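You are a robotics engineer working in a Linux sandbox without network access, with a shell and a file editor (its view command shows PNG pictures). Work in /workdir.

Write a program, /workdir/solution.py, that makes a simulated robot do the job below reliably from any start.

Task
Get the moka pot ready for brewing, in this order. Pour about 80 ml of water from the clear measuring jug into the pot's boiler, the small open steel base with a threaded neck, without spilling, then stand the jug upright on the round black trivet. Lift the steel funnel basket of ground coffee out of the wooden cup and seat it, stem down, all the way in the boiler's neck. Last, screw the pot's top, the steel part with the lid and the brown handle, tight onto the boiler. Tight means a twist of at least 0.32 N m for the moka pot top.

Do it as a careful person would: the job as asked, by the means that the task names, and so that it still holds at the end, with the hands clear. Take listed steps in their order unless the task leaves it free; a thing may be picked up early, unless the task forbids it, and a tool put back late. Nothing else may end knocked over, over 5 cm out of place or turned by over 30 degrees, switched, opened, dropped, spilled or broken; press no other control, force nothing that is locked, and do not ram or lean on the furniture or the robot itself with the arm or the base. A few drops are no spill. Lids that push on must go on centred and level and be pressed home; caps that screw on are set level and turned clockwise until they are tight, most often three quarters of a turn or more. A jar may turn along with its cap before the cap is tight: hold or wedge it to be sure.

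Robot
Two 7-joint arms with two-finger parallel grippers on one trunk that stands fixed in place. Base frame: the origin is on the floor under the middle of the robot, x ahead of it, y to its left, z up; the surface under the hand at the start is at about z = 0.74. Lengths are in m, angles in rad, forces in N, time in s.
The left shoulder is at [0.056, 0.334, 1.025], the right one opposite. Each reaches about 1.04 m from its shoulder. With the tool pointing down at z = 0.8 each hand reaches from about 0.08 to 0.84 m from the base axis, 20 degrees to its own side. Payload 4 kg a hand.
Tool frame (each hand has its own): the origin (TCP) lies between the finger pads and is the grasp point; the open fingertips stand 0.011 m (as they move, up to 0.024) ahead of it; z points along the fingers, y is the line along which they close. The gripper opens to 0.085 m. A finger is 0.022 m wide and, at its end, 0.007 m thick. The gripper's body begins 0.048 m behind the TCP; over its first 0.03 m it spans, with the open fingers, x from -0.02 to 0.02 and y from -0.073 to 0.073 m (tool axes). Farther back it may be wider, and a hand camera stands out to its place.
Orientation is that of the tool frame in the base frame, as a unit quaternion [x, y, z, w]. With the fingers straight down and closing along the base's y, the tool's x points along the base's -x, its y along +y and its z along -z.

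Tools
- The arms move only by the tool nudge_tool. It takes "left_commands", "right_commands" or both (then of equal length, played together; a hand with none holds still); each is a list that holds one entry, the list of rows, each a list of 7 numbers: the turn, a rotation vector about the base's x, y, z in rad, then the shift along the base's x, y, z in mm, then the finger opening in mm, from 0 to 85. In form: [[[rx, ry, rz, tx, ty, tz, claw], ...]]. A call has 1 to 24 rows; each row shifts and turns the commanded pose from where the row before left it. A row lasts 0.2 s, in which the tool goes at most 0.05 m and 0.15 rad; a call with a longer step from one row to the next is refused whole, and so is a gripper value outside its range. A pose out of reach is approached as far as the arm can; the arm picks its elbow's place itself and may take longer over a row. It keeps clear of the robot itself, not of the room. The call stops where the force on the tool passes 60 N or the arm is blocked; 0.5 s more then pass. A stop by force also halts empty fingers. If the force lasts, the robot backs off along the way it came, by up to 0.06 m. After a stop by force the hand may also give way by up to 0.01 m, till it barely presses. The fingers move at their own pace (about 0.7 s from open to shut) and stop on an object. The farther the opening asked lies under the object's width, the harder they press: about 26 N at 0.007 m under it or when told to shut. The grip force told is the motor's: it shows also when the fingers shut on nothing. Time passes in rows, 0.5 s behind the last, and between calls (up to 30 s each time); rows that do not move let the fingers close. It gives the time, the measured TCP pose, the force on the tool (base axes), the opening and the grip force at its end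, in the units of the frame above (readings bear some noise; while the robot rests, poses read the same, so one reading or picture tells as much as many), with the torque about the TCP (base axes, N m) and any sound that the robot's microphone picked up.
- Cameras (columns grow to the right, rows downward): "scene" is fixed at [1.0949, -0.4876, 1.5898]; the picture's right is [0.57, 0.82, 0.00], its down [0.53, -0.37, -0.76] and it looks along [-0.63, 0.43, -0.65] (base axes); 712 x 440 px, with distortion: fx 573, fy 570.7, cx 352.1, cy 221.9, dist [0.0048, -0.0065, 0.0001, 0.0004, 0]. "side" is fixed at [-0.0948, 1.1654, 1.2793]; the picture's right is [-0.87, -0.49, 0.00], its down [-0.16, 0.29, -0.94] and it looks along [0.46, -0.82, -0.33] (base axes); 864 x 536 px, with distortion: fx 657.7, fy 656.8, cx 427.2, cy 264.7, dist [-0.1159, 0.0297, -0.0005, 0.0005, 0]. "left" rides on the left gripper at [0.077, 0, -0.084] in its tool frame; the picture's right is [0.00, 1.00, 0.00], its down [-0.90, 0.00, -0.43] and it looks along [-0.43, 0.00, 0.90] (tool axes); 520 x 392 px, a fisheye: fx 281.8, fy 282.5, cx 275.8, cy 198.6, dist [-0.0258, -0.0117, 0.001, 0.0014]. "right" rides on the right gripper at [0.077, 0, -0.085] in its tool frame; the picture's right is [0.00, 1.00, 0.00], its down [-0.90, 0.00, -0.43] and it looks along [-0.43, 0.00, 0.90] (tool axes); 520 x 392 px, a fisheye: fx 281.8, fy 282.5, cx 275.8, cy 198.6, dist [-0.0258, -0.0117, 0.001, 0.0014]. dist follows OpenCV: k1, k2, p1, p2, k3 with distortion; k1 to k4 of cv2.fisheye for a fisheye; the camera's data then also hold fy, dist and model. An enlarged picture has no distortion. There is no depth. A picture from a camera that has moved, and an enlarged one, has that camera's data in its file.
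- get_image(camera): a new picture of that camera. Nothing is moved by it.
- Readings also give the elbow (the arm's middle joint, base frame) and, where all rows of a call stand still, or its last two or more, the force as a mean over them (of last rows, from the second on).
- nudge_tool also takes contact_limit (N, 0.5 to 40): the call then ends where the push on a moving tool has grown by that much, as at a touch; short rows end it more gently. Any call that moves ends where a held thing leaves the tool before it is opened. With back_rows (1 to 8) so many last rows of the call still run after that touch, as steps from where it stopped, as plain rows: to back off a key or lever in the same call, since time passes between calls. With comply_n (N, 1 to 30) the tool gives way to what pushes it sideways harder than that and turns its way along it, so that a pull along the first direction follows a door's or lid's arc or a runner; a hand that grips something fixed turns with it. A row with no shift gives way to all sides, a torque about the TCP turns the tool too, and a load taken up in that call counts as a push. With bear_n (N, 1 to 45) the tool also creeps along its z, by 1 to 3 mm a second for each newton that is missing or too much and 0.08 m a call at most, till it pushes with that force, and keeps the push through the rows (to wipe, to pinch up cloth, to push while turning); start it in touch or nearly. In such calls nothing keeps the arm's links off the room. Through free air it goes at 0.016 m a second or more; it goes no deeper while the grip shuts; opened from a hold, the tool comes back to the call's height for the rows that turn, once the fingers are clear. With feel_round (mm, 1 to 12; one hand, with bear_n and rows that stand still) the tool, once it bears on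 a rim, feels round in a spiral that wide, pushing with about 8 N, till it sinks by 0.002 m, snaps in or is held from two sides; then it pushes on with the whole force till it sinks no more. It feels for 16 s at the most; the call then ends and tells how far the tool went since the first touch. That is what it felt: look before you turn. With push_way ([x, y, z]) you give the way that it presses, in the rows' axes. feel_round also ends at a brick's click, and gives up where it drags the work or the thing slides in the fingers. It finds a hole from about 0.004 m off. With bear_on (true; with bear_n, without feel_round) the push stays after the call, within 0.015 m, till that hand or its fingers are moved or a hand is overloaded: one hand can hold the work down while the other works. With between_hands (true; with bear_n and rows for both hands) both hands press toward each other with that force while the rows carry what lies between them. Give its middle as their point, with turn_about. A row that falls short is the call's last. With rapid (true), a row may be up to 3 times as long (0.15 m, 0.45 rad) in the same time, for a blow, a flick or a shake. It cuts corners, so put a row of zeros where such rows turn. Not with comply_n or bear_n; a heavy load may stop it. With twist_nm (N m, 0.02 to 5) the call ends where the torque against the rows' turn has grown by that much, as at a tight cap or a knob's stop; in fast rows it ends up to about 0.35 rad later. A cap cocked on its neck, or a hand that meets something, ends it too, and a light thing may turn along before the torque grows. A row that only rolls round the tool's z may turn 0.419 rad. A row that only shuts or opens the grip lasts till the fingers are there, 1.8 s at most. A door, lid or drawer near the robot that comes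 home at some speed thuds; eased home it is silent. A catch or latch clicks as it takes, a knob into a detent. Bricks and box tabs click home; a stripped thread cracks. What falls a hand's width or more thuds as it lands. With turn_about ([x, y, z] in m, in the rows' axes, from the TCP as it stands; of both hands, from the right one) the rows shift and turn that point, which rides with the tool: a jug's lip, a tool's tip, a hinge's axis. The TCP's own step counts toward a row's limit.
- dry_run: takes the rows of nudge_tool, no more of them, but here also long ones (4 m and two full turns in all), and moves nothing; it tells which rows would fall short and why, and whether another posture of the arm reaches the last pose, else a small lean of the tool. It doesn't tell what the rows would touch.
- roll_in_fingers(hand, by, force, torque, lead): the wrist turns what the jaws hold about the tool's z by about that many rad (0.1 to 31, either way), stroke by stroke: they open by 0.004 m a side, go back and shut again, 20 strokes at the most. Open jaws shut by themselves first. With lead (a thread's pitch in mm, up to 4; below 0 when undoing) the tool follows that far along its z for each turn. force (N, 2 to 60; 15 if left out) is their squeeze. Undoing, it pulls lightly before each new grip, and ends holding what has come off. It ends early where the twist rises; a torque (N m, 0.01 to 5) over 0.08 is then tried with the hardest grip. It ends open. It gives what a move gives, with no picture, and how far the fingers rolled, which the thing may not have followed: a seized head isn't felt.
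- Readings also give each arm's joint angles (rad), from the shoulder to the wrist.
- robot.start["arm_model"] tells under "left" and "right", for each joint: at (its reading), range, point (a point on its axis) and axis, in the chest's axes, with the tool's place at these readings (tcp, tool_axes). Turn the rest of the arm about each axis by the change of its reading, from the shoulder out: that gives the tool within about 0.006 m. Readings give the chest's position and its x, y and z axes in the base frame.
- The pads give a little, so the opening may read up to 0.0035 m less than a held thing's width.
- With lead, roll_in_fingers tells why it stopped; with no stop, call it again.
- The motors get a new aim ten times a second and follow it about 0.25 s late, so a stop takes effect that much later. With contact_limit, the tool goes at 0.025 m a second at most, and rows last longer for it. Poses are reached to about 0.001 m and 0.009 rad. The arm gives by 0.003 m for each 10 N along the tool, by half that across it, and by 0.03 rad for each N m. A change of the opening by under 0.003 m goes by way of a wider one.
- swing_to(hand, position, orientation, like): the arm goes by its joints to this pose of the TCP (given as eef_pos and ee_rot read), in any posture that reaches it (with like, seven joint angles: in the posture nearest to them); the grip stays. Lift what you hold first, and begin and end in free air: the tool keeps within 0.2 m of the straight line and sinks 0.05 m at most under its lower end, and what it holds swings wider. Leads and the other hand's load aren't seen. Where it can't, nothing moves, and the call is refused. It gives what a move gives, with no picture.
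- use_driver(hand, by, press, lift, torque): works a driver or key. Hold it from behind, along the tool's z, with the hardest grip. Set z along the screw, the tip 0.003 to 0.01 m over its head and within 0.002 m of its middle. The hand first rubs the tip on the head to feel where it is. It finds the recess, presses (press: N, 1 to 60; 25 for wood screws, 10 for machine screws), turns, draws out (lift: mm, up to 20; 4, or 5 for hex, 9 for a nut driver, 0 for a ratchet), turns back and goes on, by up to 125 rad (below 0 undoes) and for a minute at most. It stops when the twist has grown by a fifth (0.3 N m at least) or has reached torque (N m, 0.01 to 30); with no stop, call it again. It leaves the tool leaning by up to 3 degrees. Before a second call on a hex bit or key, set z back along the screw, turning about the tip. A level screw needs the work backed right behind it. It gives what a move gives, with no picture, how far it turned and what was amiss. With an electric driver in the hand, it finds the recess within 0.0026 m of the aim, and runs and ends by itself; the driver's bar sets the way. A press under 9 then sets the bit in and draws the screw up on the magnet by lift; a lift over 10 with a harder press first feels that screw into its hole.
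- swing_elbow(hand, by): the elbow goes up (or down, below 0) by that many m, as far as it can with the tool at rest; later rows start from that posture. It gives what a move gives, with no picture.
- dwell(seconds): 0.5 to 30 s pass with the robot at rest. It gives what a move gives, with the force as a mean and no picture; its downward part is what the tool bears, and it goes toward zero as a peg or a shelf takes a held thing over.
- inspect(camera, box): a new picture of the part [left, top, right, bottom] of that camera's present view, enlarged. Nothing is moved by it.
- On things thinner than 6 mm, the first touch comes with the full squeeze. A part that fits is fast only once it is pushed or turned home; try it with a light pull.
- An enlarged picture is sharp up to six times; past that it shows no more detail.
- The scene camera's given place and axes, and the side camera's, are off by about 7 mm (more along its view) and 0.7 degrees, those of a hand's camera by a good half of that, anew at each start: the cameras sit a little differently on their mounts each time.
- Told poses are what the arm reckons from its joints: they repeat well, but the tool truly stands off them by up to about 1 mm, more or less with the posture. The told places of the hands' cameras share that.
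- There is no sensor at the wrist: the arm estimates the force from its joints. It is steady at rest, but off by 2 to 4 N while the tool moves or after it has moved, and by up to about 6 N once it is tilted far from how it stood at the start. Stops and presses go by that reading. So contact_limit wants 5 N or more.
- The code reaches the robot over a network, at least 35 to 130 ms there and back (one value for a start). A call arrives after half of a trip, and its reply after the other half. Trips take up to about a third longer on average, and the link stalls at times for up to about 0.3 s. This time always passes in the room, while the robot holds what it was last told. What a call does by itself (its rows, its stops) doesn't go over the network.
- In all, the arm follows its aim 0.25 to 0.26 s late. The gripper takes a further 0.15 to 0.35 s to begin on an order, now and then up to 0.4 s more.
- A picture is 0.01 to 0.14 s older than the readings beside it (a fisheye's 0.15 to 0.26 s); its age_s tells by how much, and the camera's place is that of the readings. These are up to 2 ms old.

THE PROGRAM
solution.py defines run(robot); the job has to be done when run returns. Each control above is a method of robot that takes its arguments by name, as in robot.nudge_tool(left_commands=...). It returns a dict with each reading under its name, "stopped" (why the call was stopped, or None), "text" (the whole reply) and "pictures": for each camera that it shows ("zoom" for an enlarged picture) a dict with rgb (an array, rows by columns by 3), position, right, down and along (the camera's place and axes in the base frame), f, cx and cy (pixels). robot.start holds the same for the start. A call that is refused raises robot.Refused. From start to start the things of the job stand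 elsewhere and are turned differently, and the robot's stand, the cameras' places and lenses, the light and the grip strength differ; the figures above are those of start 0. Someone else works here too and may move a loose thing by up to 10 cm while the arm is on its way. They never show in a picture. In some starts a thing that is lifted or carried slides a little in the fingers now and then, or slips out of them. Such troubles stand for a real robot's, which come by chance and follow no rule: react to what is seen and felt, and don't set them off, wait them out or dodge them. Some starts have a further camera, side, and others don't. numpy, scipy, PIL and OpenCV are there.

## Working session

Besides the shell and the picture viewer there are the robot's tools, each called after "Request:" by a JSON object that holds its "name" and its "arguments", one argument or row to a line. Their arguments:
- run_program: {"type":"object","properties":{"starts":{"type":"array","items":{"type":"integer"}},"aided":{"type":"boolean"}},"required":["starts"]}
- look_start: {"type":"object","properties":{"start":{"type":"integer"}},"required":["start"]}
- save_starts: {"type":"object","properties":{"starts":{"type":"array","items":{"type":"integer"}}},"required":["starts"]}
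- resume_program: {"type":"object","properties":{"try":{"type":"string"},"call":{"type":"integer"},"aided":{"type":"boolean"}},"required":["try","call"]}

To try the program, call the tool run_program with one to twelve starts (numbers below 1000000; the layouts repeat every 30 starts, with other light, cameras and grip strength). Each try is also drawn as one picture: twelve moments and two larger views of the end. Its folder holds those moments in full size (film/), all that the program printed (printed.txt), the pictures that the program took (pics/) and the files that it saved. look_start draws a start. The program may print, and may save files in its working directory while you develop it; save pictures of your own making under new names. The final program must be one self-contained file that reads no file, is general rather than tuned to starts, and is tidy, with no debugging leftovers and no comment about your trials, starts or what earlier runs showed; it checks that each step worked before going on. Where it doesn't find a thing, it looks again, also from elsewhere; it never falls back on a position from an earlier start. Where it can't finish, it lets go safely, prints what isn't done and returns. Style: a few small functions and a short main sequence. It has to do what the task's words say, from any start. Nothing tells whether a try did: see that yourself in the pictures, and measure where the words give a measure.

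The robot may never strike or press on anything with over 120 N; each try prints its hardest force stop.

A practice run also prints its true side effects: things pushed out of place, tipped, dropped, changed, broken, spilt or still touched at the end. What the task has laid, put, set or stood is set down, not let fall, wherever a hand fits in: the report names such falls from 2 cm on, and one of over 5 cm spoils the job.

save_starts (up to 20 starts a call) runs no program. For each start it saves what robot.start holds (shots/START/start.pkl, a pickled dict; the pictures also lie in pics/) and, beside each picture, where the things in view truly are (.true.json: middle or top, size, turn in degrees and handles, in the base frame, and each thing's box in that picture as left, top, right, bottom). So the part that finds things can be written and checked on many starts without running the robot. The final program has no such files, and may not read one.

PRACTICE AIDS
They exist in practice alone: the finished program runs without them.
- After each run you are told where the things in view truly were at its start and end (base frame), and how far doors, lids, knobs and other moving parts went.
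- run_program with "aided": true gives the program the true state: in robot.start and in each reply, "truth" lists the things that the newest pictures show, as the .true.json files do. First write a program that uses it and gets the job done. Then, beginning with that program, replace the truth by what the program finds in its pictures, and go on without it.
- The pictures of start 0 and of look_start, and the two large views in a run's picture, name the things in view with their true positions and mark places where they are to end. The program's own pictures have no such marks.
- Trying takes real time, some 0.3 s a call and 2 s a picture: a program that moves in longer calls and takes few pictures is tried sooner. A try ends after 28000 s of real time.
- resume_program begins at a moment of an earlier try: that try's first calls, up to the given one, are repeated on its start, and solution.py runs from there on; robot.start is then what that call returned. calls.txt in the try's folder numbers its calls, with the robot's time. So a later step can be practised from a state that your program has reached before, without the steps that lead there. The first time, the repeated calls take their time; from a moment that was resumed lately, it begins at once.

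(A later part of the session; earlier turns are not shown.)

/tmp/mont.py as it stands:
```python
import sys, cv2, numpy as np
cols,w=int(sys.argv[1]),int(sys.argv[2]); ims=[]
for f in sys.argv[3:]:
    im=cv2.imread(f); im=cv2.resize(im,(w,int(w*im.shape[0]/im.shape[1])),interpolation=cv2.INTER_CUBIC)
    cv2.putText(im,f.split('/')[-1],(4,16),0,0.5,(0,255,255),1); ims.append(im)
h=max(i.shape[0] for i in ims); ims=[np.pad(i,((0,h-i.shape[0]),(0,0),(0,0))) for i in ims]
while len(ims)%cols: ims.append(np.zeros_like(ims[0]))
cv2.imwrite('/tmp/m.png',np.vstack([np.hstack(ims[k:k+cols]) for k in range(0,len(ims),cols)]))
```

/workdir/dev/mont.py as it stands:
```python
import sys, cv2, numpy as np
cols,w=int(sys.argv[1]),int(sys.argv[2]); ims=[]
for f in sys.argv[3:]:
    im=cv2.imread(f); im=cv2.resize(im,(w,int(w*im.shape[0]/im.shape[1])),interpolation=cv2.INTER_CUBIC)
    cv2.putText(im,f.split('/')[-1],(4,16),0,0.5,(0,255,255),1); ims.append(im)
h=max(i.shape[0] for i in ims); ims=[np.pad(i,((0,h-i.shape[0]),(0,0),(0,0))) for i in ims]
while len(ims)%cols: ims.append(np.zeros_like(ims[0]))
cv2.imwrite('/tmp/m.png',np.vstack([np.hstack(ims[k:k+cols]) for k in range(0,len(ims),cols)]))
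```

Request:
{"name": "run_program", "arguments": {
  "starts": [1048,1049,1050,1051,1052,1053,1054,1055,1056,1057,1058,1059]
}}

```text
start 1048: the program ran to its end; ended at 594 s after 403 calls; force stops 0; side effects: none; picture: runs/071_start1048/film.png
truly, at the start (base frame, m): measuring jug middle [0.408, -0.451, 0.812], turned -141.0 degrees; moka boiler middle [0.421, 0.184, 0.771], turned 13.0 degrees; trivet top [0.406, 0.442, 0.754], turned -91.0 degrees; coffee funnel basket middle [0.792, 0.104, 0.8], turned -33.0 degrees; moka boiler neck top [0.418, 0.183, 0.746], turned 139.0 degrees; moka pot lid middle [0.58, -0.15, 0.836], turned to -0.0 degrees (shut 0.0, open 112.0); trivet middle [0.406, 0.442, 0.747], turned -91.0 degrees; moka pot top middle [0.58, -0.131, 0.787], turned -90.0 degrees; jar lid middle [0.781, 0.208, 0.863], turned 8.0 degrees; coffee bean jar middle [0.781, 0.208, 0.805], turned 8.0 degrees
truly, at the end (base frame, m): measuring jug middle [0.39, 0.443, 0.827], turned -176.0 degrees; moka boiler middle [0.434, 0.19, 0.771], turned -60.0 degrees; trivet top [0.406, 0.442, 0.754], turned -91.0 degrees; coffee funnel basket middle [0.432, 0.192, 0.775], turned -77.0 degrees; moka boiler neck top [0.432, 0.192, 0.746], turned 67.0 degrees
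truly, parts that move: moka pot lid turns from 0 (shut) to 112 (open) degrees: -0 at the start, -0 to -0 on the way, -0 at the end; frother switch slides from 0 (shut) to 8 (open) mm: 0 at the start, 0 to 0 on the way, 0 at the end; frother whisk turns from 0 (shut) to 360 (open) degrees: -0 at the start, -0 to -0 on the way, -0 at the end; mill crank turns from 0 (shut) to 360 (open) degrees: -0 at the start, -0 to -0 on the way, -0 at the end
Setback: cannot make out the jug in the hand
Setback: cannot make out the jug in the hand
Setback: cannot make out the jug in the hand
Setback: cannot make out the jug in the hand
Setback: cannot make out the jug in the hand
Setback: cannot make out the jug in the hand
Setback: cannot make out the jug in the hand
Setback: cannot make out the jug in the hand
Setback: cannot make out the jug in the hand
Setback: cannot make out the jug in the hand
Setback: cannot make out the jug in the hand
The boiler holds about 78 ml of water.
The moka pot is ready.

start 1049: the program ran to its end; ended at 418 s after 248 calls; force stops 0; side effects: none; picture: runs/071_start1049/film.png
truly, at the start (base frame, m): measuring jug middle [0.435, -0.222, 0.812], turned 22.0 degrees; moka boiler middle [0.367, 0.195, 0.771], turned -160.0 degrees; trivet top [0.527, 0.509, 0.754], turned -99.0 degrees; coffee funnel basket middle [0.842, 0.154, 0.8], turned -33.0 degrees; moka boiler neck top [0.37, 0.196, 0.746], turned -34.0 degrees; moka pot lid middle [0.63, -0.1, 0.836], turned to -0.0 degrees (shut 0.0, open 112.0); moka pot top middle [0.63, -0.081, 0.787], turned -90.0 degrees; trivet middle [0.527, 0.509, 0.747], turned -99.0 degrees; steel measuring spoon middle [0.637, -0.282, 0.743], turned 75.0 degrees
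truly, at the end (base frame, m): measuring jug middle [0.515, 0.516, 0.827], turned 149.0 degrees; moka boiler middle [0.377, 0.211, 0.771], turned 106.0 degrees; trivet top [0.527, 0.509, 0.754], turned -99.0 degrees; coffee funnel basket middle [0.378, 0.207, 0.775], turned -85.0 degrees; moka boiler neck top [0.378, 0.208, 0.746], turned -128.0 degrees
truly, parts that move: moka pot lid turns from 0 (shut) to 112 (open) degrees: -0 at the start, -0 to -0 on the way, -0 at the end; frother switch slides from 0 (shut) to 8 (open) mm: 0 at the start, 0 to 0 on the way, 0 at the end; frother whisk turns from 0 (shut) to 360 (open) degrees: -0 at the start, -0 to -0 on the way, -0 at the end; mill crank turns from 0 (shut) to 360 (open) degrees: -0 at the start, -0 to -0 on the way, -0 at the end
The boiler holds about 83 ml of water.
The moka pot is ready.

start 1050: the program ran to its end; ended at 458 s after 279 calls; force stops 0; side effects: none; picture: runs/071_start1050/film.png
truly, at the start (base frame, m): measuring jug middle [0.476, -0.356, 0.812], turned -166.0 degrees; moka boiler middle [0.452, 0.239, 0.771], turned 167.0 degrees; trivet top [0.507, 0.438, 0.754], turned 145.0 degrees; coffee funnel basket middle [0.842, 0.104, 0.8], turned -33.0 degrees; moka boiler neck top [0.455, 0.238, 0.746], turned -66.0 degrees; moka pot lid middle [0.63, -0.15, 0.836], turned to -0.0 degrees (shut 0.0, open 112.0); trivet middle [0.507, 0.438, 0.747], turned 145.0 degrees; moka pot top middle [0.63, -0.131, 0.787], turned -90.0 degrees; steel measuring spoon middle [0.637, -0.332, 0.743], turned 75.0 degrees
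truly, at the end (base frame, m): measuring jug middle [0.492, 0.438, 0.827], turned 162.0 degrees; moka boiler middle [0.466, 0.236, 0.771], turned 99.0 degrees; trivet top [0.507, 0.438, 0.754], turned 145.0 degrees; coffee funnel basket middle [0.467, 0.233, 0.775], turned -86.0 degrees; moka boiler neck top [0.467, 0.233, 0.746], turned -134.0 degrees
truly, parts that move: moka pot lid turns from 0 (shut) to 112 (open) degrees: -0 at the start, -0 to -0 on the way, -0 at the end; frother switch slides from 0 (shut) to 8 (open) mm: 0 at the start, 0 to 0 on the way, 0 at the end; frother whisk turns from 0 (shut) to 360 (open) degrees: -0 at the start, -0 to -0 on the way, -0 at the end; mill crank turns from 0 (shut) to 360 (open) degrees: -0 at the start, -0 to -0 on the way, -0 at the end
The boiler holds about 79 ml of water.
The moka pot is ready.

start 1051: the program ran to its end; ended at 420 s after 242 calls; force stops 0; side effects: none; picture: runs/071_start1051/film.png
truly, at the start (base frame, m): measuring jug middle [0.395, -0.369, 0.812], turned -100.0 degrees; moka boiler middle [0.35, -0.203, 0.771], turned 118.0 degrees; trivet top [0.346, 0.363, 0.754], turned -147.0 degrees; coffee funnel basket middle [0.792, 0.054, 0.8], turned -33.0 degrees; moka boiler neck top [0.352, -0.206, 0.746], turned -116.0 degrees; moka pot lid middle [0.58, -0.2, 0.836], turned to -0.0 degrees (shut 0.0, open 112.0); moka pot top middle [0.58, -0.181, 0.787], turned -90.0 degrees; steel measuring spoon middle [0.587, -0.383, 0.743], turned 75.0 degrees
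truly, at the end (base frame, m): measuring jug middle [0.336, 0.36, 0.827], turned -161.0 degrees; moka boiler middle [0.363, -0.199, 0.771], turned 50.0 degrees; trivet top [0.346, 0.363, 0.754], turned -147.0 degrees; coffee funnel basket middle [0.361, -0.201, 0.775], turned -85.0 degrees; moka boiler neck top [0.361, -0.201, 0.746], turned 176.0 degrees
truly, parts that move: moka pot lid turns from 0 (shut) to 112 (open) degrees: -0 at the start, -0 to -0 on the way, -0 at the end; frother switch slides from 0 (shut) to 8 (open) mm: 0 at the start, 0 to 0 on the way, 0 at the end; frother whisk turns from 0 (shut) to 360 (open) degrees: -0 at the start, -0 to -0 on the way, -0 at the end; mill crank turns from 0 (shut) to 360 (open) degrees: -0 at the start, -0 to -0 on the way, -0 at the end
The boiler holds about 78 ml of water.
The moka pot is ready.

start 1052: the program ran to its end; ended at 378 s after 232 calls; force stops 0; side effects: none; picture: runs/071_start1052/film.png
truly, at the start (base frame, m): measuring jug middle [0.443, -0.148, 0.812], turned -172.0 degrees; moka boiler middle [0.535, 0.122, 0.771], turned -100.0 degrees; trivet top [0.393, 0.114, 0.754], turned -93.0 degrees; coffee funnel basket middle [0.842, 0.104, 0.8], turned -33.0 degrees; moka boiler neck top [0.536, 0.125, 0.746], turned 26.0 degrees; moka pot lid middle [0.63, -0.15, 0.836], turned to -0.0 degrees (shut 0.0, open 112.0); moka pot top middle [0.63, -0.131, 0.787], turned -90.0 degrees; trivet middle [0.393, 0.114, 0.747], turned -93.0 degrees; jar lid middle [0.831, 0.208, 0.863], turned 8.0 degrees; steel measuring spoon middle [0.637, -0.333, 0.743], turned 75.0 degrees; coffee bean jar middle [0.831, 0.208, 0.805], turned 8.0 degrees
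truly, at the end (base frame, m): measuring jug middle [0.368, 0.105, 0.827], turned -143.0 degrees; moka boiler middle [0.536, 0.136, 0.771], turned -170.0 degrees; trivet top [0.393, 0.114, 0.754], turned -93.0 degrees; coffee funnel basket middle [0.539, 0.137, 0.775], turned -77.0 degrees; moka boiler neck top [0.539, 0.137, 0.746], turned -44.0 degrees
truly, parts that move: moka pot lid turns from 0 (shut) to 112 (open) degrees: -0 at the start, -0 to -0 on the way, -0 at the end; frother switch slides from 0 (shut) to 8 (open) mm: 0 at the start, 0 to 0 on the way, 0 at the end; mill crank turns from 0 (shut) to 360 (open) degrees: -0 at the start, -0 to -0 on the way, -0 at the end
The boiler holds about 76 ml of water.
The moka pot is ready.

start 1053: the program ran to its end; ended at 481 s after 261 calls; force stops 0; side effects: spilled 13 ml or g; something was spilt; picture: runs/071_start1053/film.png
truly, at the start (base frame, m): measuring jug middle [0.355, -0.287, 0.812], turned -89.0 degrees; moka boiler middle [0.393, 0.151, 0.771], turned -171.0 degrees; trivet top [0.296, 0.363, 0.754], turned -95.0 degrees; coffee funnel basket middle [0.742, 0.154, 0.8], turned -33.0 degrees; moka boiler neck top [0.396, 0.152, 0.746], turned -45.0 degrees; moka pot lid middle [0.53, -0.1, 0.836], turned to -0.0 degrees (shut 0.0, open 112.0); jar lid middle [0.731, 0.258, 0.863], turned 8.0 degrees; trivet middle [0.296, 0.363, 0.747], turned -95.0 degrees; moka pot top middle [0.53, -0.081, 0.787], turned -90.0 degrees; coffee bean jar middle [0.731, 0.258, 0.805], turned 8.0 degrees; wooden grounds cup middle [0.737, 0.151, 0.778], turned -70.0 degrees
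truly, at the end (base frame, m): measuring jug middle [0.287, 0.351, 0.827], turned -154.0 degrees; moka boiler middle [0.393, 0.151, 0.771], turned -171.0 degrees; trivet top [0.296, 0.363, 0.754], turned -95.0 degrees; coffee funnel basket middle [0.388, 0.039, 0.759], turned -44.0 degrees; moka boiler neck top [0.396, 0.152, 0.746], turned -45.0 degrees
truly, parts that move: moka pot lid turns from 0 (shut) to 112 (open) degrees: -0 at the start, -0 to -0 on the way, -0 at the end; frother whisk turns from 0 (shut) to 360 (open) degrees: -0 at the start, -0 to -0 on the way, -0 at the end; mill crank turns from 0 (shut) to 360 (open) degrees: -0 at the start, -0 to -0 on the way, -0 at the end
The boiler holds about 84 ml of water.
Setback: the funnel is not in the fingers
Setback: lost sight of the funnel
Setback: could not find the funnel
Setback: could not find the funnel
Setback: could not find the funnel
Not done: seating the funnel in the boiler, screwing the top on

start 1054: the program ran to its end; ended at 412 s after 239 calls; force stops 0; side effects: none; picture: runs/071_start1054/film.png
truly, at the start (base frame, m): measuring jug middle [0.378, -0.146, 0.812], turned 170.0 degrees; moka boiler middle [0.32, 0.078, 0.771], turned 41.0 degrees; trivet top [0.317, 0.404, 0.754], turned 149.0 degrees; coffee funnel basket middle [0.742, 0.104, 0.8], turned -33.0 degrees; moka boiler neck top [0.318, 0.076, 0.746], turned 168.0 degrees; moka pot lid middle [0.53, -0.15, 0.836], turned to -0.0 degrees (shut 0.0, open 112.0); moka pot top middle [0.53, -0.131, 0.787], turned -90.0 degrees; steel measuring spoon middle [0.537, -0.332, 0.743], turned 75.0 degrees; trivet middle [0.317, 0.404, 0.747], turned 149.0 degrees; jar lid middle [0.731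, 0.208, 0.863], turned 8.0 degrees
truly, at the end (base frame, m): measuring jug middle [0.306, 0.393, 0.827], turned -143.0 degrees; moka boiler middle [0.328, 0.09, 0.771], turned -29.0 degrees; trivet top [0.317, 0.404, 0.754], turned 149.0 degrees; coffee funnel basket middle [0.325, 0.092, 0.775], turned -68.0 degrees; moka boiler neck top [0.325, 0.092, 0.746], turned 97.0 degrees; frother switch middle [0.525, -0.56, 0.769], slid to 0.0 (shut 0.0, open 0.008)
truly, parts that move: moka pot lid turns from 0 (shut) to 112 (open) degrees: -0 at the start, -0 to -0 on the way, -0 at the end; frother switch slides from 0 (shut) to 8 (open) mm: 0 at the start, 0 to 0 on the way, 0 at the end; mill crank turns from 0 (shut) to 360 (open) degrees: -0 at the start, -0 to -0 on the way, -0 at the end
The boiler holds about 74 ml of water.
The moka pot is ready.

start 1055: the program ran to its end; ended at 419 s after 243 calls; force stops 0; side effects: none; picture: runs/071_start1055/film.png
truly, at the start (base frame, m): measuring jug middle [0.32, -0.549, 0.812], turned 177.0 degrees; moka boiler middle [0.428, 0.003, 0.771], turned -12.0 degrees; trivet top [0.362, 0.47, 0.754], turned -165.0 degrees; coffee funnel basket middle [0.742, 0.054, 0.8], turned -33.0 degrees; moka boiler neck top [0.425, 0.004, 0.746], turned 114.0 degrees; moka pot lid middle [0.53, -0.2, 0.836], turned to -0.0 degrees (shut 0.0, open 112.0); moka pot top middle [0.53, -0.181, 0.787], turned -90.0 degrees; jar lid middle [0.731, 0.158, 0.863], turned 8.0 degrees; coffee bean jar middle [0.731, 0.158, 0.805], turned 8.0 degrees; steel measuring spoon middle [0.537, -0.382, 0.743], turned 75.0 degrees
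truly, at the end (base frame, m): measuring jug middle [0.346, 0.468, 0.827], turned -169.0 degrees; moka boiler middle [0.43, 0.007, 0.771], turned -82.0 degrees; trivet top [0.362, 0.47, 0.754], turned -165.0 degrees; coffee funnel basket middle [0.43, 0.01, 0.775], turned -92.0 degrees; moka boiler neck top [0.43, 0.01, 0.746], turned 44.0 degrees; frother switch middle [0.525, -0.61, 0.769], slid to 0.0 (shut 0.0, open 0.008); trivet middle [0.362, 0.47, 0.747], turned -165.0 degrees
truly, parts that move: moka pot lid turns from 0 (shut) to 112 (open) degrees: -0 at the start, -0 to -0 on the way, -0 at the end; frother switch slides from 0 (shut) to 8 (open) mm: 0 at the start, 0 to 0 on the way, 0 at the end; frother whisk turns from 0 (shut) to 360 (open) degrees: -0 at the start, -0 to -0 on the way, -0 at the end; mill crank turns from 0 (shut) to 360 (open) degrees: -0 at the start, -0 to -0 on the way, -0 at the end
The boiler holds about 82 ml of water.
The moka pot is ready.

start 1056: the program ran to its end; ended at 442 s after 266 calls; force stops 0; side effects: none; picture: runs/071_start1056/film.png
truly, at the start (base frame, m): measuring jug middle [0.409, -0.455, 0.812], turned -24.0 degrees; moka boiler middle [0.379, -0.085, 0.771], turned 106.0 degrees; trivet top [0.418, 0.17, 0.754], turned 85.0 degrees; coffee funnel basket middle [0.792, 0.104, 0.8], turned -33.0 degrees; moka boiler neck top [0.38, -0.088, 0.746], turned -127.0 degrees; moka pot lid middle [0.58, -0.15, 0.836], turned to -0.0 degrees (shut 0.0, open 112.0); moka pot top middle [0.58, -0.131, 0.787], turned -90.0 degrees; steel measuring spoon middle [0.587, -0.333, 0.743], turned 75.0 degrees; tall tumbler middle [0.76, -0.31, 0.798], turned -90.0 degrees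; trivet middle [0.418, 0.17, 0.747], turned 85.0 degrees; teaspoon middle [0.645, -0.44, 0.747], turned -80.0 degrees; espresso cup middle [0.73, -0.42, 0.768], turned -120.0 degrees; battery milk frother middle [0.575, -0.549, 0.753], turned -90.0 degrees; frother switch middle [0.575, -0.56, 0.769], slid to 0.0 (shut 0.0, open 0.008); jar lid middle [0.781, 0.208, 0.863], turned 8.0 degrees
truly, at the end (base frame, m): measuring jug middle [0.405, 0.169, 0.827], turned 169.0 degrees; moka boiler middle [0.389, -0.077, 0.771], turned 58.0 degrees; trivet top [0.418, 0.17, 0.754], turned 85.0 degrees; coffee funnel basket middle [0.387, -0.08, 0.775], turned -58.0 degrees; moka boiler neck top [0.387, -0.08, 0.746], turned -175.0 degrees
truly, parts that move: moka pot lid turns from 0 (shut) to 112 (open) degrees: -0 at the start, -0 to -0 on the way, -0 at the end; frother switch slides from 0 (shut) to 8 (open) mm: 0 at the start, 0 to 0 on the way, 0 at the end; frother whisk turns from 0 (shut) to 360 (open) degrees: -0 at the start, -0 to -0 on the way, -0 at the end; hot plate dial turns from -170 (shut) to 0 (open) degrees: -170 at the start, -170 to -170 on the way, -170 at the end; mill crank turns from 0 (shut) to 360 (open) degrees: -0 at the start, -0 to -0 on the way, -0 at the end
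The boiler holds about 82 ml of water.
Setback: the top is not in the fingers
The moka pot is ready.

start 1057: the program ran to its end; ended at 416 s after 240 calls; force stops 0; side effects: none; picture: runs/071_start1057/film.png
truly, at the start (base frame, m): measuring jug middle [0.375, -0.312, 0.812], turned -68.0 degrees; moka boiler middle [0.316, -0.03, 0.771], turned 18.0 degrees; trivet top [0.506, 0.445, 0.754], turned 86.0 degrees; coffee funnel basket middle [0.792, 0.054, 0.8], turned -33.0 degrees; moka boiler neck top [0.313, -0.031, 0.746], turned 145.0 degrees; moka pot lid middle [0.58, -0.2, 0.836], turned to -0.0 degrees (shut 0.0, open 112.0); moka pot top middle [0.58, -0.181, 0.787], turned -90.0 degrees; steel measuring spoon middle [0.587, -0.383, 0.743], turned 75.0 degrees; tall tumbler middle [0.76, -0.36, 0.798], turned -90.0 degrees; teaspoon middle [0.645, -0.49, 0.747], turned -80.0 degrees; espresso cup middle [0.73, -0.47, 0.768], turned -120.0 degrees; jar lid middle [0.781, 0.158, 0.863], turned 8.0 degrees; trivet middle [0.506, 0.445, 0.747], turned 86.0 degrees; battery milk frother middle [0.575, -0.599, 0.753], turned -90.0 degrees
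truly, at the end (base frame, m): measuring jug middle [0.49, 0.447, 0.827], turned 172.0 degrees; moka boiler middle [0.321, -0.024, 0.771], turned -29.0 degrees; trivet top [0.506, 0.445, 0.754], turned 86.0 degrees; coffee funnel basket middle [0.318, -0.022, 0.775], turned -47.0 degrees; moka boiler neck top [0.318, -0.022, 0.746], turned 98.0 degrees
truly, parts that move: moka pot lid turns from 0 (shut) to 112 (open) degrees: -0 at the start, -0 to -0 on the way, -0 at the end; frother switch slides from 0 (shut) to 8 (open) mm: 0 at the start, 0 to 0 on the way, 0 at the end; frother whisk turns from 0 (shut) to 360 (open) degrees: -0 at the start, -0 to -0 on the way, -0 at the end; mill crank turns from 0 (shut) to 360 (open) degrees: -0 at the start, -0 to -0 on the way, -0 at the end
The boiler holds about 79 ml of water.
The moka pot is ready.

start 1058: the program ran to its end; ended at 396 s after 242 calls; force stops 0; side effects: none; picture: runs/071_start1058/film.png
truly, at the start (base frame, m): measuring jug middle [0.366, -0.209, 0.812], turned 141.0 degrees; moka boiler middle [0.307, -0.035, 0.771], turned -111.0 degrees; trivet top [0.352, 0.29, 0.754], turned 34.0 degrees; coffee funnel basket middle [0.742, 0.154, 0.8], turned -33.0 degrees; moka boiler neck top [0.308, -0.032, 0.746], turned 16.0 degrees; moka pot lid middle [0.53, -0.1, 0.836], turned to -0.0 degrees (shut 0.0, open 112.0); moka pot top middle [0.53, -0.081, 0.787], turned -90.0 degrees; steel measuring spoon middle [0.537, -0.282, 0.743], turned 75.0 degrees; tall tumbler middle [0.71, -0.26, 0.798], turned -90.0 degrees; trivet middle [0.352, 0.29, 0.747], turned 34.0 degrees; espresso cup middle [0.68, -0.37, 0.768], turned -120.0 degrees; teaspoon middle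 [0.595, -0.39, 0.747], turned -80.0 degrees; jar lid middle [0.731, 0.258, 0.863], turned 8.0 degrees; frother switch middle [0.525, -0.51, 0.769], slid to 0.0 (shut 0.0, open 0.008); battery milk frother middle [0.525, -0.499, 0.753], turned -90.0 degrees; coffee bean jar middle [0.731, 0.258, 0.805], turned 8.0 degrees
truly, at the end (base frame, m): measuring jug middle [0.338, 0.297, 0.827], turned 168.0 degrees; moka boiler middle [0.308, -0.022, 0.771], turned 179.0 degrees; trivet top [0.352, 0.29, 0.754], turned 34.0 degrees; coffee funnel basket middle [0.311, -0.022, 0.775], turned -64.0 degrees; moka boiler neck top [0.311, -0.022, 0.746], turned -54.0 degrees
truly, parts that move: moka pot lid turns from 0 (shut) to 112 (open) degrees: -0 at the start, -0 to -0 on the way, -0 at the end; frother switch slides from 0 (shut) to 8 (open) mm: 0 at the start, 0 to 0 on the way, 0 at the end; frother whisk turns from 0 (shut) to 360 (open) degrees: -0 at the start, -0 to -0 on the way, -0 at the end; mill crank turns from 0 (shut) to 360 (open) degrees: -0 at the start, -0 to -0 on the way, -0 at the end
The boiler holds about 80 ml of water.
The moka pot is ready.

start 1059: the program ran to its end; ended at 405 s after 234 calls; force stops 0; side effects: none; picture: runs/071_start1059/film.png
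truly, at the start (base frame, m): measuring jug middle [0.354, -0.185, 0.812], turned 147.0 degrees; moka boiler middle [0.357, -0.005, 0.771], turned 69.0 degrees; trivet top [0.402, 0.214, 0.754], turned 62.0 degrees; coffee funnel basket middle [0.792, 0.054, 0.8], turned -33.0 degrees; moka boiler neck top [0.356, -0.008, 0.746], turned -164.0 degrees; moka pot lid middle [0.58, -0.2, 0.836], turned to -0.0 degrees (shut 0.0, open 112.0); moka pot top middle [0.58, -0.181, 0.787], turned -90.0 degrees; trivet middle [0.402, 0.214, 0.747], turned 62.0 degrees; steel measuring spoon middle [0.587, -0.383, 0.743], turned 75.0 degrees; jar lid middle [0.781, 0.158, 0.863], turned 8.0 degrees; tall tumbler middle [0.76, -0.36, 0.798], turned -90.0 degrees; coffee bean jar middle [0.781, 0.158, 0.805], turned 8.0 degrees; teaspoon middle [0.645, -0.49, 0.747], turned -80.0 degrees; espresso cup middle [0.73, -0.47, 0.768], turned -120.0 degrees; wooden grounds cup middle [0.787, 0.051, 0.778], turned -70.0 degrees
truly, at the end (base frame, m): measuring jug middle [0.388, 0.22, 0.827], turned 171.0 degrees; moka boiler middle [0.368, 0.003, 0.771], turned -2.0 degrees; trivet top [0.402, 0.214, 0.754], turned 62.0 degrees; coffee funnel basket middle [0.365, 0.003, 0.775], turned -70.0 degrees; moka boiler neck top [0.365, 0.003, 0.746], turned 125.0 degrees
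truly, parts that move: moka pot lid turns from 0 (shut) to 112 (open) degrees: -0 at the start, -0 to -0 on the way, -0 at the end; frother switch slides from 0 (shut) to 8 (open) mm: 0 at the start, 0 to 0 on the way, 0 at the end; mill crank turns from 0 (shut) to 360 (open) degrees: -0 at the start, -0 to -0 on the way, -0 at the end
The boiler holds about 79 ml of water.
The moka pot is ready.
```

```bash
cd /workdir && ls runs/071_start1048 && ls runs/071_start1048/pics | wc -l && sed -n 1,400p runs/071_start1048/calls.txt | cut -c1-110 | sed -n 60,135p
```

```text
calls.txt
film
film.png
pics
printed.txt
solution.py
256
60 118.3 s dry_run
61 121.6 s nudge_tool
62 125.0 s nudge_tool
63 126.4 s nudge_tool
64 130.6 s nudge_tool
65 131.8 s nudge_tool
66 133.6 s nudge_tool
67 135.6 s nudge_tool
68 141.4 s swing_to
69 151.6 s swing_to
70 152.8 s nudge_tool
71 153.1 s inspect
72 156.2 s nudge_tool
73 159.0 s nudge_tool
74 160.4 s nudge_tool
75 165.0 s nudge_tool
76 166.0 s nudge_tool
77 170.1 s swing_to
78 171.5 s nudge_tool
79 171.6 s inspect
80 172.0 s dry_run
81 177.4 s nudge_tool
82 178.6 s nudge_tool
83 180.7 s swing_elbow
84 180.8 s inspect
85 181.0 s inspect
86 183.6 s nudge_tool
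87 183.8 s inspect
88 185.3 s nudge_tool
89 187.5 s nudge_tool
90 188.3 s nudge_tool
91 189.5 s nudge_tool
92 190.7 s nudge_tool
93 191.5 s swing_to
94 192.9 s nudge_tool
95 193.0 s inspect
96 193.4 s dry_run
97 195.8 s nudge_tool
98 195.9 s inspect
99 196.1 s inspect
100 198.8 s nudge_tool
101 198.9 s inspect
102 200.3 s nudge_tool
103 202.5 s nudge_tool
104 203.3 s nudge_tool
105 204.5 s nudge_tool
106 205.7 s nudge_tool
107 206.6 s swing_to
108 208.0 s nudge_tool
109 208.1 s inspect
110 208.4 s dry_run
111 210.8 s nudge_tool
112 210.9 s inspect
113 211.1 s inspect
114 213.8 s nudge_tool
115 213.9 s inspect
116 215.2 s nudge_tool
117 217.6 s nudge_tool
118 218.4 s nudge_tool
119 219.7 s nudge_tool
120 220.9 s nudge_tool
121 221.7 s swing_to
122 223.1 s nudge_tool
123 223.2 s inspect
124 223.6 s dry_run
125 226.0 s nudge_tool
126 226.1 s inspect
127 226.3 s inspect
128 228.9 s nudge_tool
129 229.0 s inspect
130 230.6 s nudge_tool
131 232.8 s nudge_tool
132 233.6 s nudge_tool
133 234.9 s nudge_tool
134 236.1 s nudge_tool
135 236.9 s swing_to
```

View /workdir/runs/071_start1053/film.png

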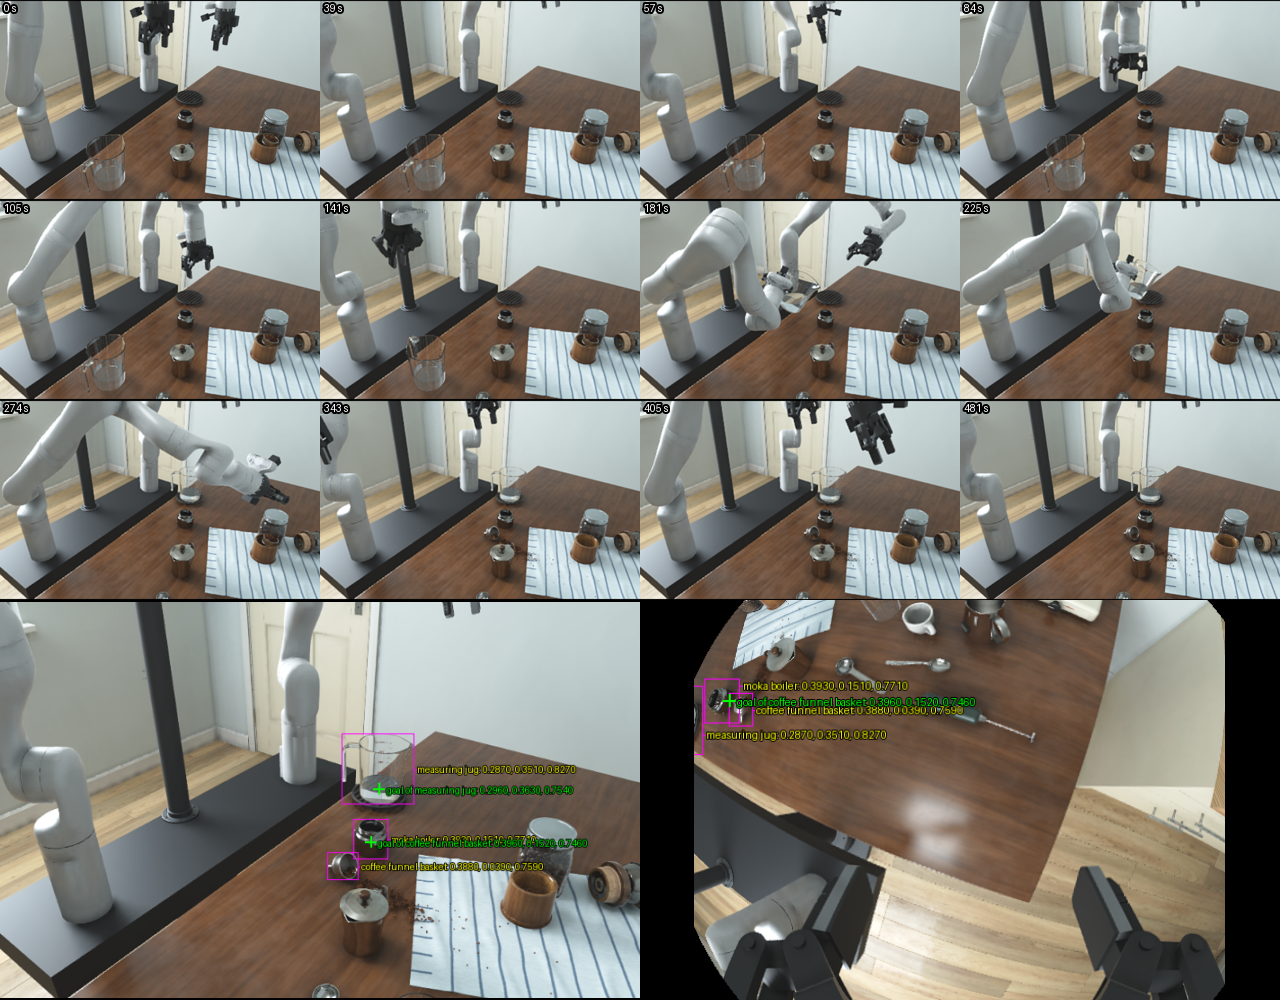

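```bash
cd /workdir && awk '$2>262 && $2<325' runs/071_start1053/calls.txt | tr '\n' ';' ; echo; ls runs/071_start1053/pics | grep png | tr '\n' ' '; echo; ls runs/071_start1048/pics | grep png | tr '\n' ' '; cat runs/071_start1048/pics/$(ls runs/071_start1048/pics | grep zoom.json | sed -n 30p)
```

```text
165 262.5 s nudge_tool;166 273.6 s swing_to;167 275.0 s nudge_tool;168 275.1 s inspect;169 275.4 s dry_run;170 278.0 s nudge_tool;171 278.1 s inspect;172 280.3 s nudge_tool;173 281.6 s nudge_tool;174 283.4 s nudge_tool;175 283.4 s inspect;176 284.1 s dry_run;177 289.1 s nudge_tool;178 290.3 s nudge_tool;179 291.3 s nudge_tool;180 292.6 s nudge_tool;181 294.4 s nudge_tool;182 295.7 s nudge_tool;183 299.8 s swing_to;184 301.1 s nudge_tool;185 301.2 s inspect;186 301.4 s get_image;187 301.5 s inspect;188 302.6 s nudge_tool;189 303.6 s nudge_tool;190 304.8 s nudge_tool;191 305.9 s nudge_tool;192 307.7 s nudge_tool;193 315.1 s swing_to;194 315.1 s get_image;195 321.6 s swing_to;196 321.7 s get_image;197 324.5 s swing_to;198 324.6 s get_image;
000_left.png 000_right.png 000_scene.png 000_side.png 004_right.png 005_zoom.png 006_zoom.png 007_zoom.png 008_zoom.png 009_zoom.png 012_left.png 013_zoom.png 014_zoom.png 016_left.png 017_zoom.png 025_zoom.png 028_zoom.png 032_zoom.png 036_zoom.png 039_zoom.png 043_zoom.png 044_zoom.png 052_zoom.png 055_zoom.png 059_zoom.png 063_zoom.png 066_zoom.png 070_zoom.png 071_zoom.png 076_zoom.png 093_zoom.png 101_zoom.png 106_zoom.png 107_zoom.png 109_zoom.png 112_zoom.png 114_zoom.png 116_zoom.png 117_zoom.png 120_zoom.png 121_zoom.png 123_zoom.png 124_zoom.png 126_zoom.png 127_zoom.png 129_zoom.png 130_zoom.png 132_zoom.png 133_zoom.png 135_zoom.png 137_zoom.png 139_zoom.png 142_zoom.png 144_zoom.png 145_zoom.png 147_zoom.png 149_zoom.png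 151_zoom.png 153_zoom.png 155_zoom.png 156_zoom.png 158_zoom.png 160_zoom.png 163_zoom.png 166_zoom.png 172_zoom.png 184_zoom.png 189_zoom.png 190_right.png 191_zoom.png 196_zoom.png 199_zoom.png 203_zoom.png 214_zoom.png 215_right.png 216_zoom.png 224_right.png 227_left.png 229_left.png 231_right.png 233_right.png 235_left.png 238_left.png 240_right.png 249_right.png 251_left.png 253_left.png 256_right.png 258_right.png 260_left.png 262_left.png 265_right.png 274_right.png 276_left.png 278_left.png 280_right.png 282_right.png 284_left.png 287_left.png 288_zoom.png 290_right.png 
000_left.png 000_right.png 000_scene.png 000_side.png 004_right.png 005_zoom.png 006_zoom.png 007_zoom.png 008_zoom.png 009_zoom.png 012_left.png 013_zoom.png 014_zoom.png 016_left.png 017_zoom.png 025_zoom.png 029_zoom.png 032_zoom.png 036_zoom.png 039_zoom.png 043_zoom.png 044_zoom.png 052_zoom.png 055_zoom.png 059_zoom.png 063_zoom.png 065_zoom.png 068_zoom.png 069_zoom.png 074_zoom.png 090_zoom.png 100_zoom.png 106_zoom.png 107_zoom.png 109_zoom.png 118_zoom.png 121_zoom.png 122_zoom.png 124_zoom.png 133_zoom.png 136_zoom.png 137_zoom.png 140_zoom.png 148_zoom.png 152_zoom.png 153_zoom.png 155_zoom.png 164_zoom.png 167_zoom.png 168_zoom.png 170_zoom.png 179_zoom.png 182_zoom.png 183_zoom.png 185_zoom.png 194_zoom.png 197_zoom.png 198_zoom.png 200_zoom.png 209_zoom.png 212_zoom.png 213_zoom.png 215_zoom.png 224_zoom.png 227_zoom.png 228_zoom.png 230_zoom.png 239_zoom.png 242_zoom.png 243_zoom.png 245_zoom.png 254_zoom.png 257_zoom.png 258_zoom.png 260_zoom.png 268_zoom.png 272_zoom.png 273_zoom.png 275_zoom.png 278_zoom.png 279_zoom.png 281_zoom.png 282_zoom.png 284_zoom.png 285_zoom.png 287_zoom.png 288_zoom.png 290_zoom.png 291_zoom.png 293_zoom.png 294_zoom.png 296_zoom.png 298_zoom.png 300_zoom.png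 301_zoom.png 304_zoom.png 306_zoom.png 308_zoom.png 310_zoom.png 311_zoom.png 314_zoom.png 321_zoom.png 333_zoom.png 337_zoom.png 338_right.png 339_zoom.png 344_zoom.png 347_zoom.png 351_zoom.png 354_zoom.png 355_zoom.png 358_zoom.png 359_zoom.png 363_zoom.png 366_zoom.png 370_zoom.png 375_zoom.png 379_zoom.png 383_zoom.png 386_zoom.png 387_zoom.png 389_zoom.png 392_zoom.png 394_zoom.png 401_zoom.png 404_zoom.png 423_zoom.png 426_zoom.png {"position": [0.4799, 0.3554, 1.0383], "right": [-0.9396, 0.3421, 0.0046], "down": [0.2683, 0.7449, -0.6108], "along": [-0.2124, -0.5727, -0.7918], "f": 1526.5, "cx": 264.2, "cy": 263.4, "age_s": 0.227}
```

```bash
cd /workdir && P=runs/071_start1048/pics; Q=runs/071_start1053/pics; python dev/mont.py 4 400 $P/106_zoom.png $P/107_zoom.png $P/109_zoom.png $P/124_zoom.png $P/260_zoom.png $P/275_zoom.png $P/278_zoom.png $P/281_zoom.png $Q/196_zoom.png $Q/199_zoom.png $Q/203_zoom.png $Q/109_zoom.png
```

```text
(no output)
```

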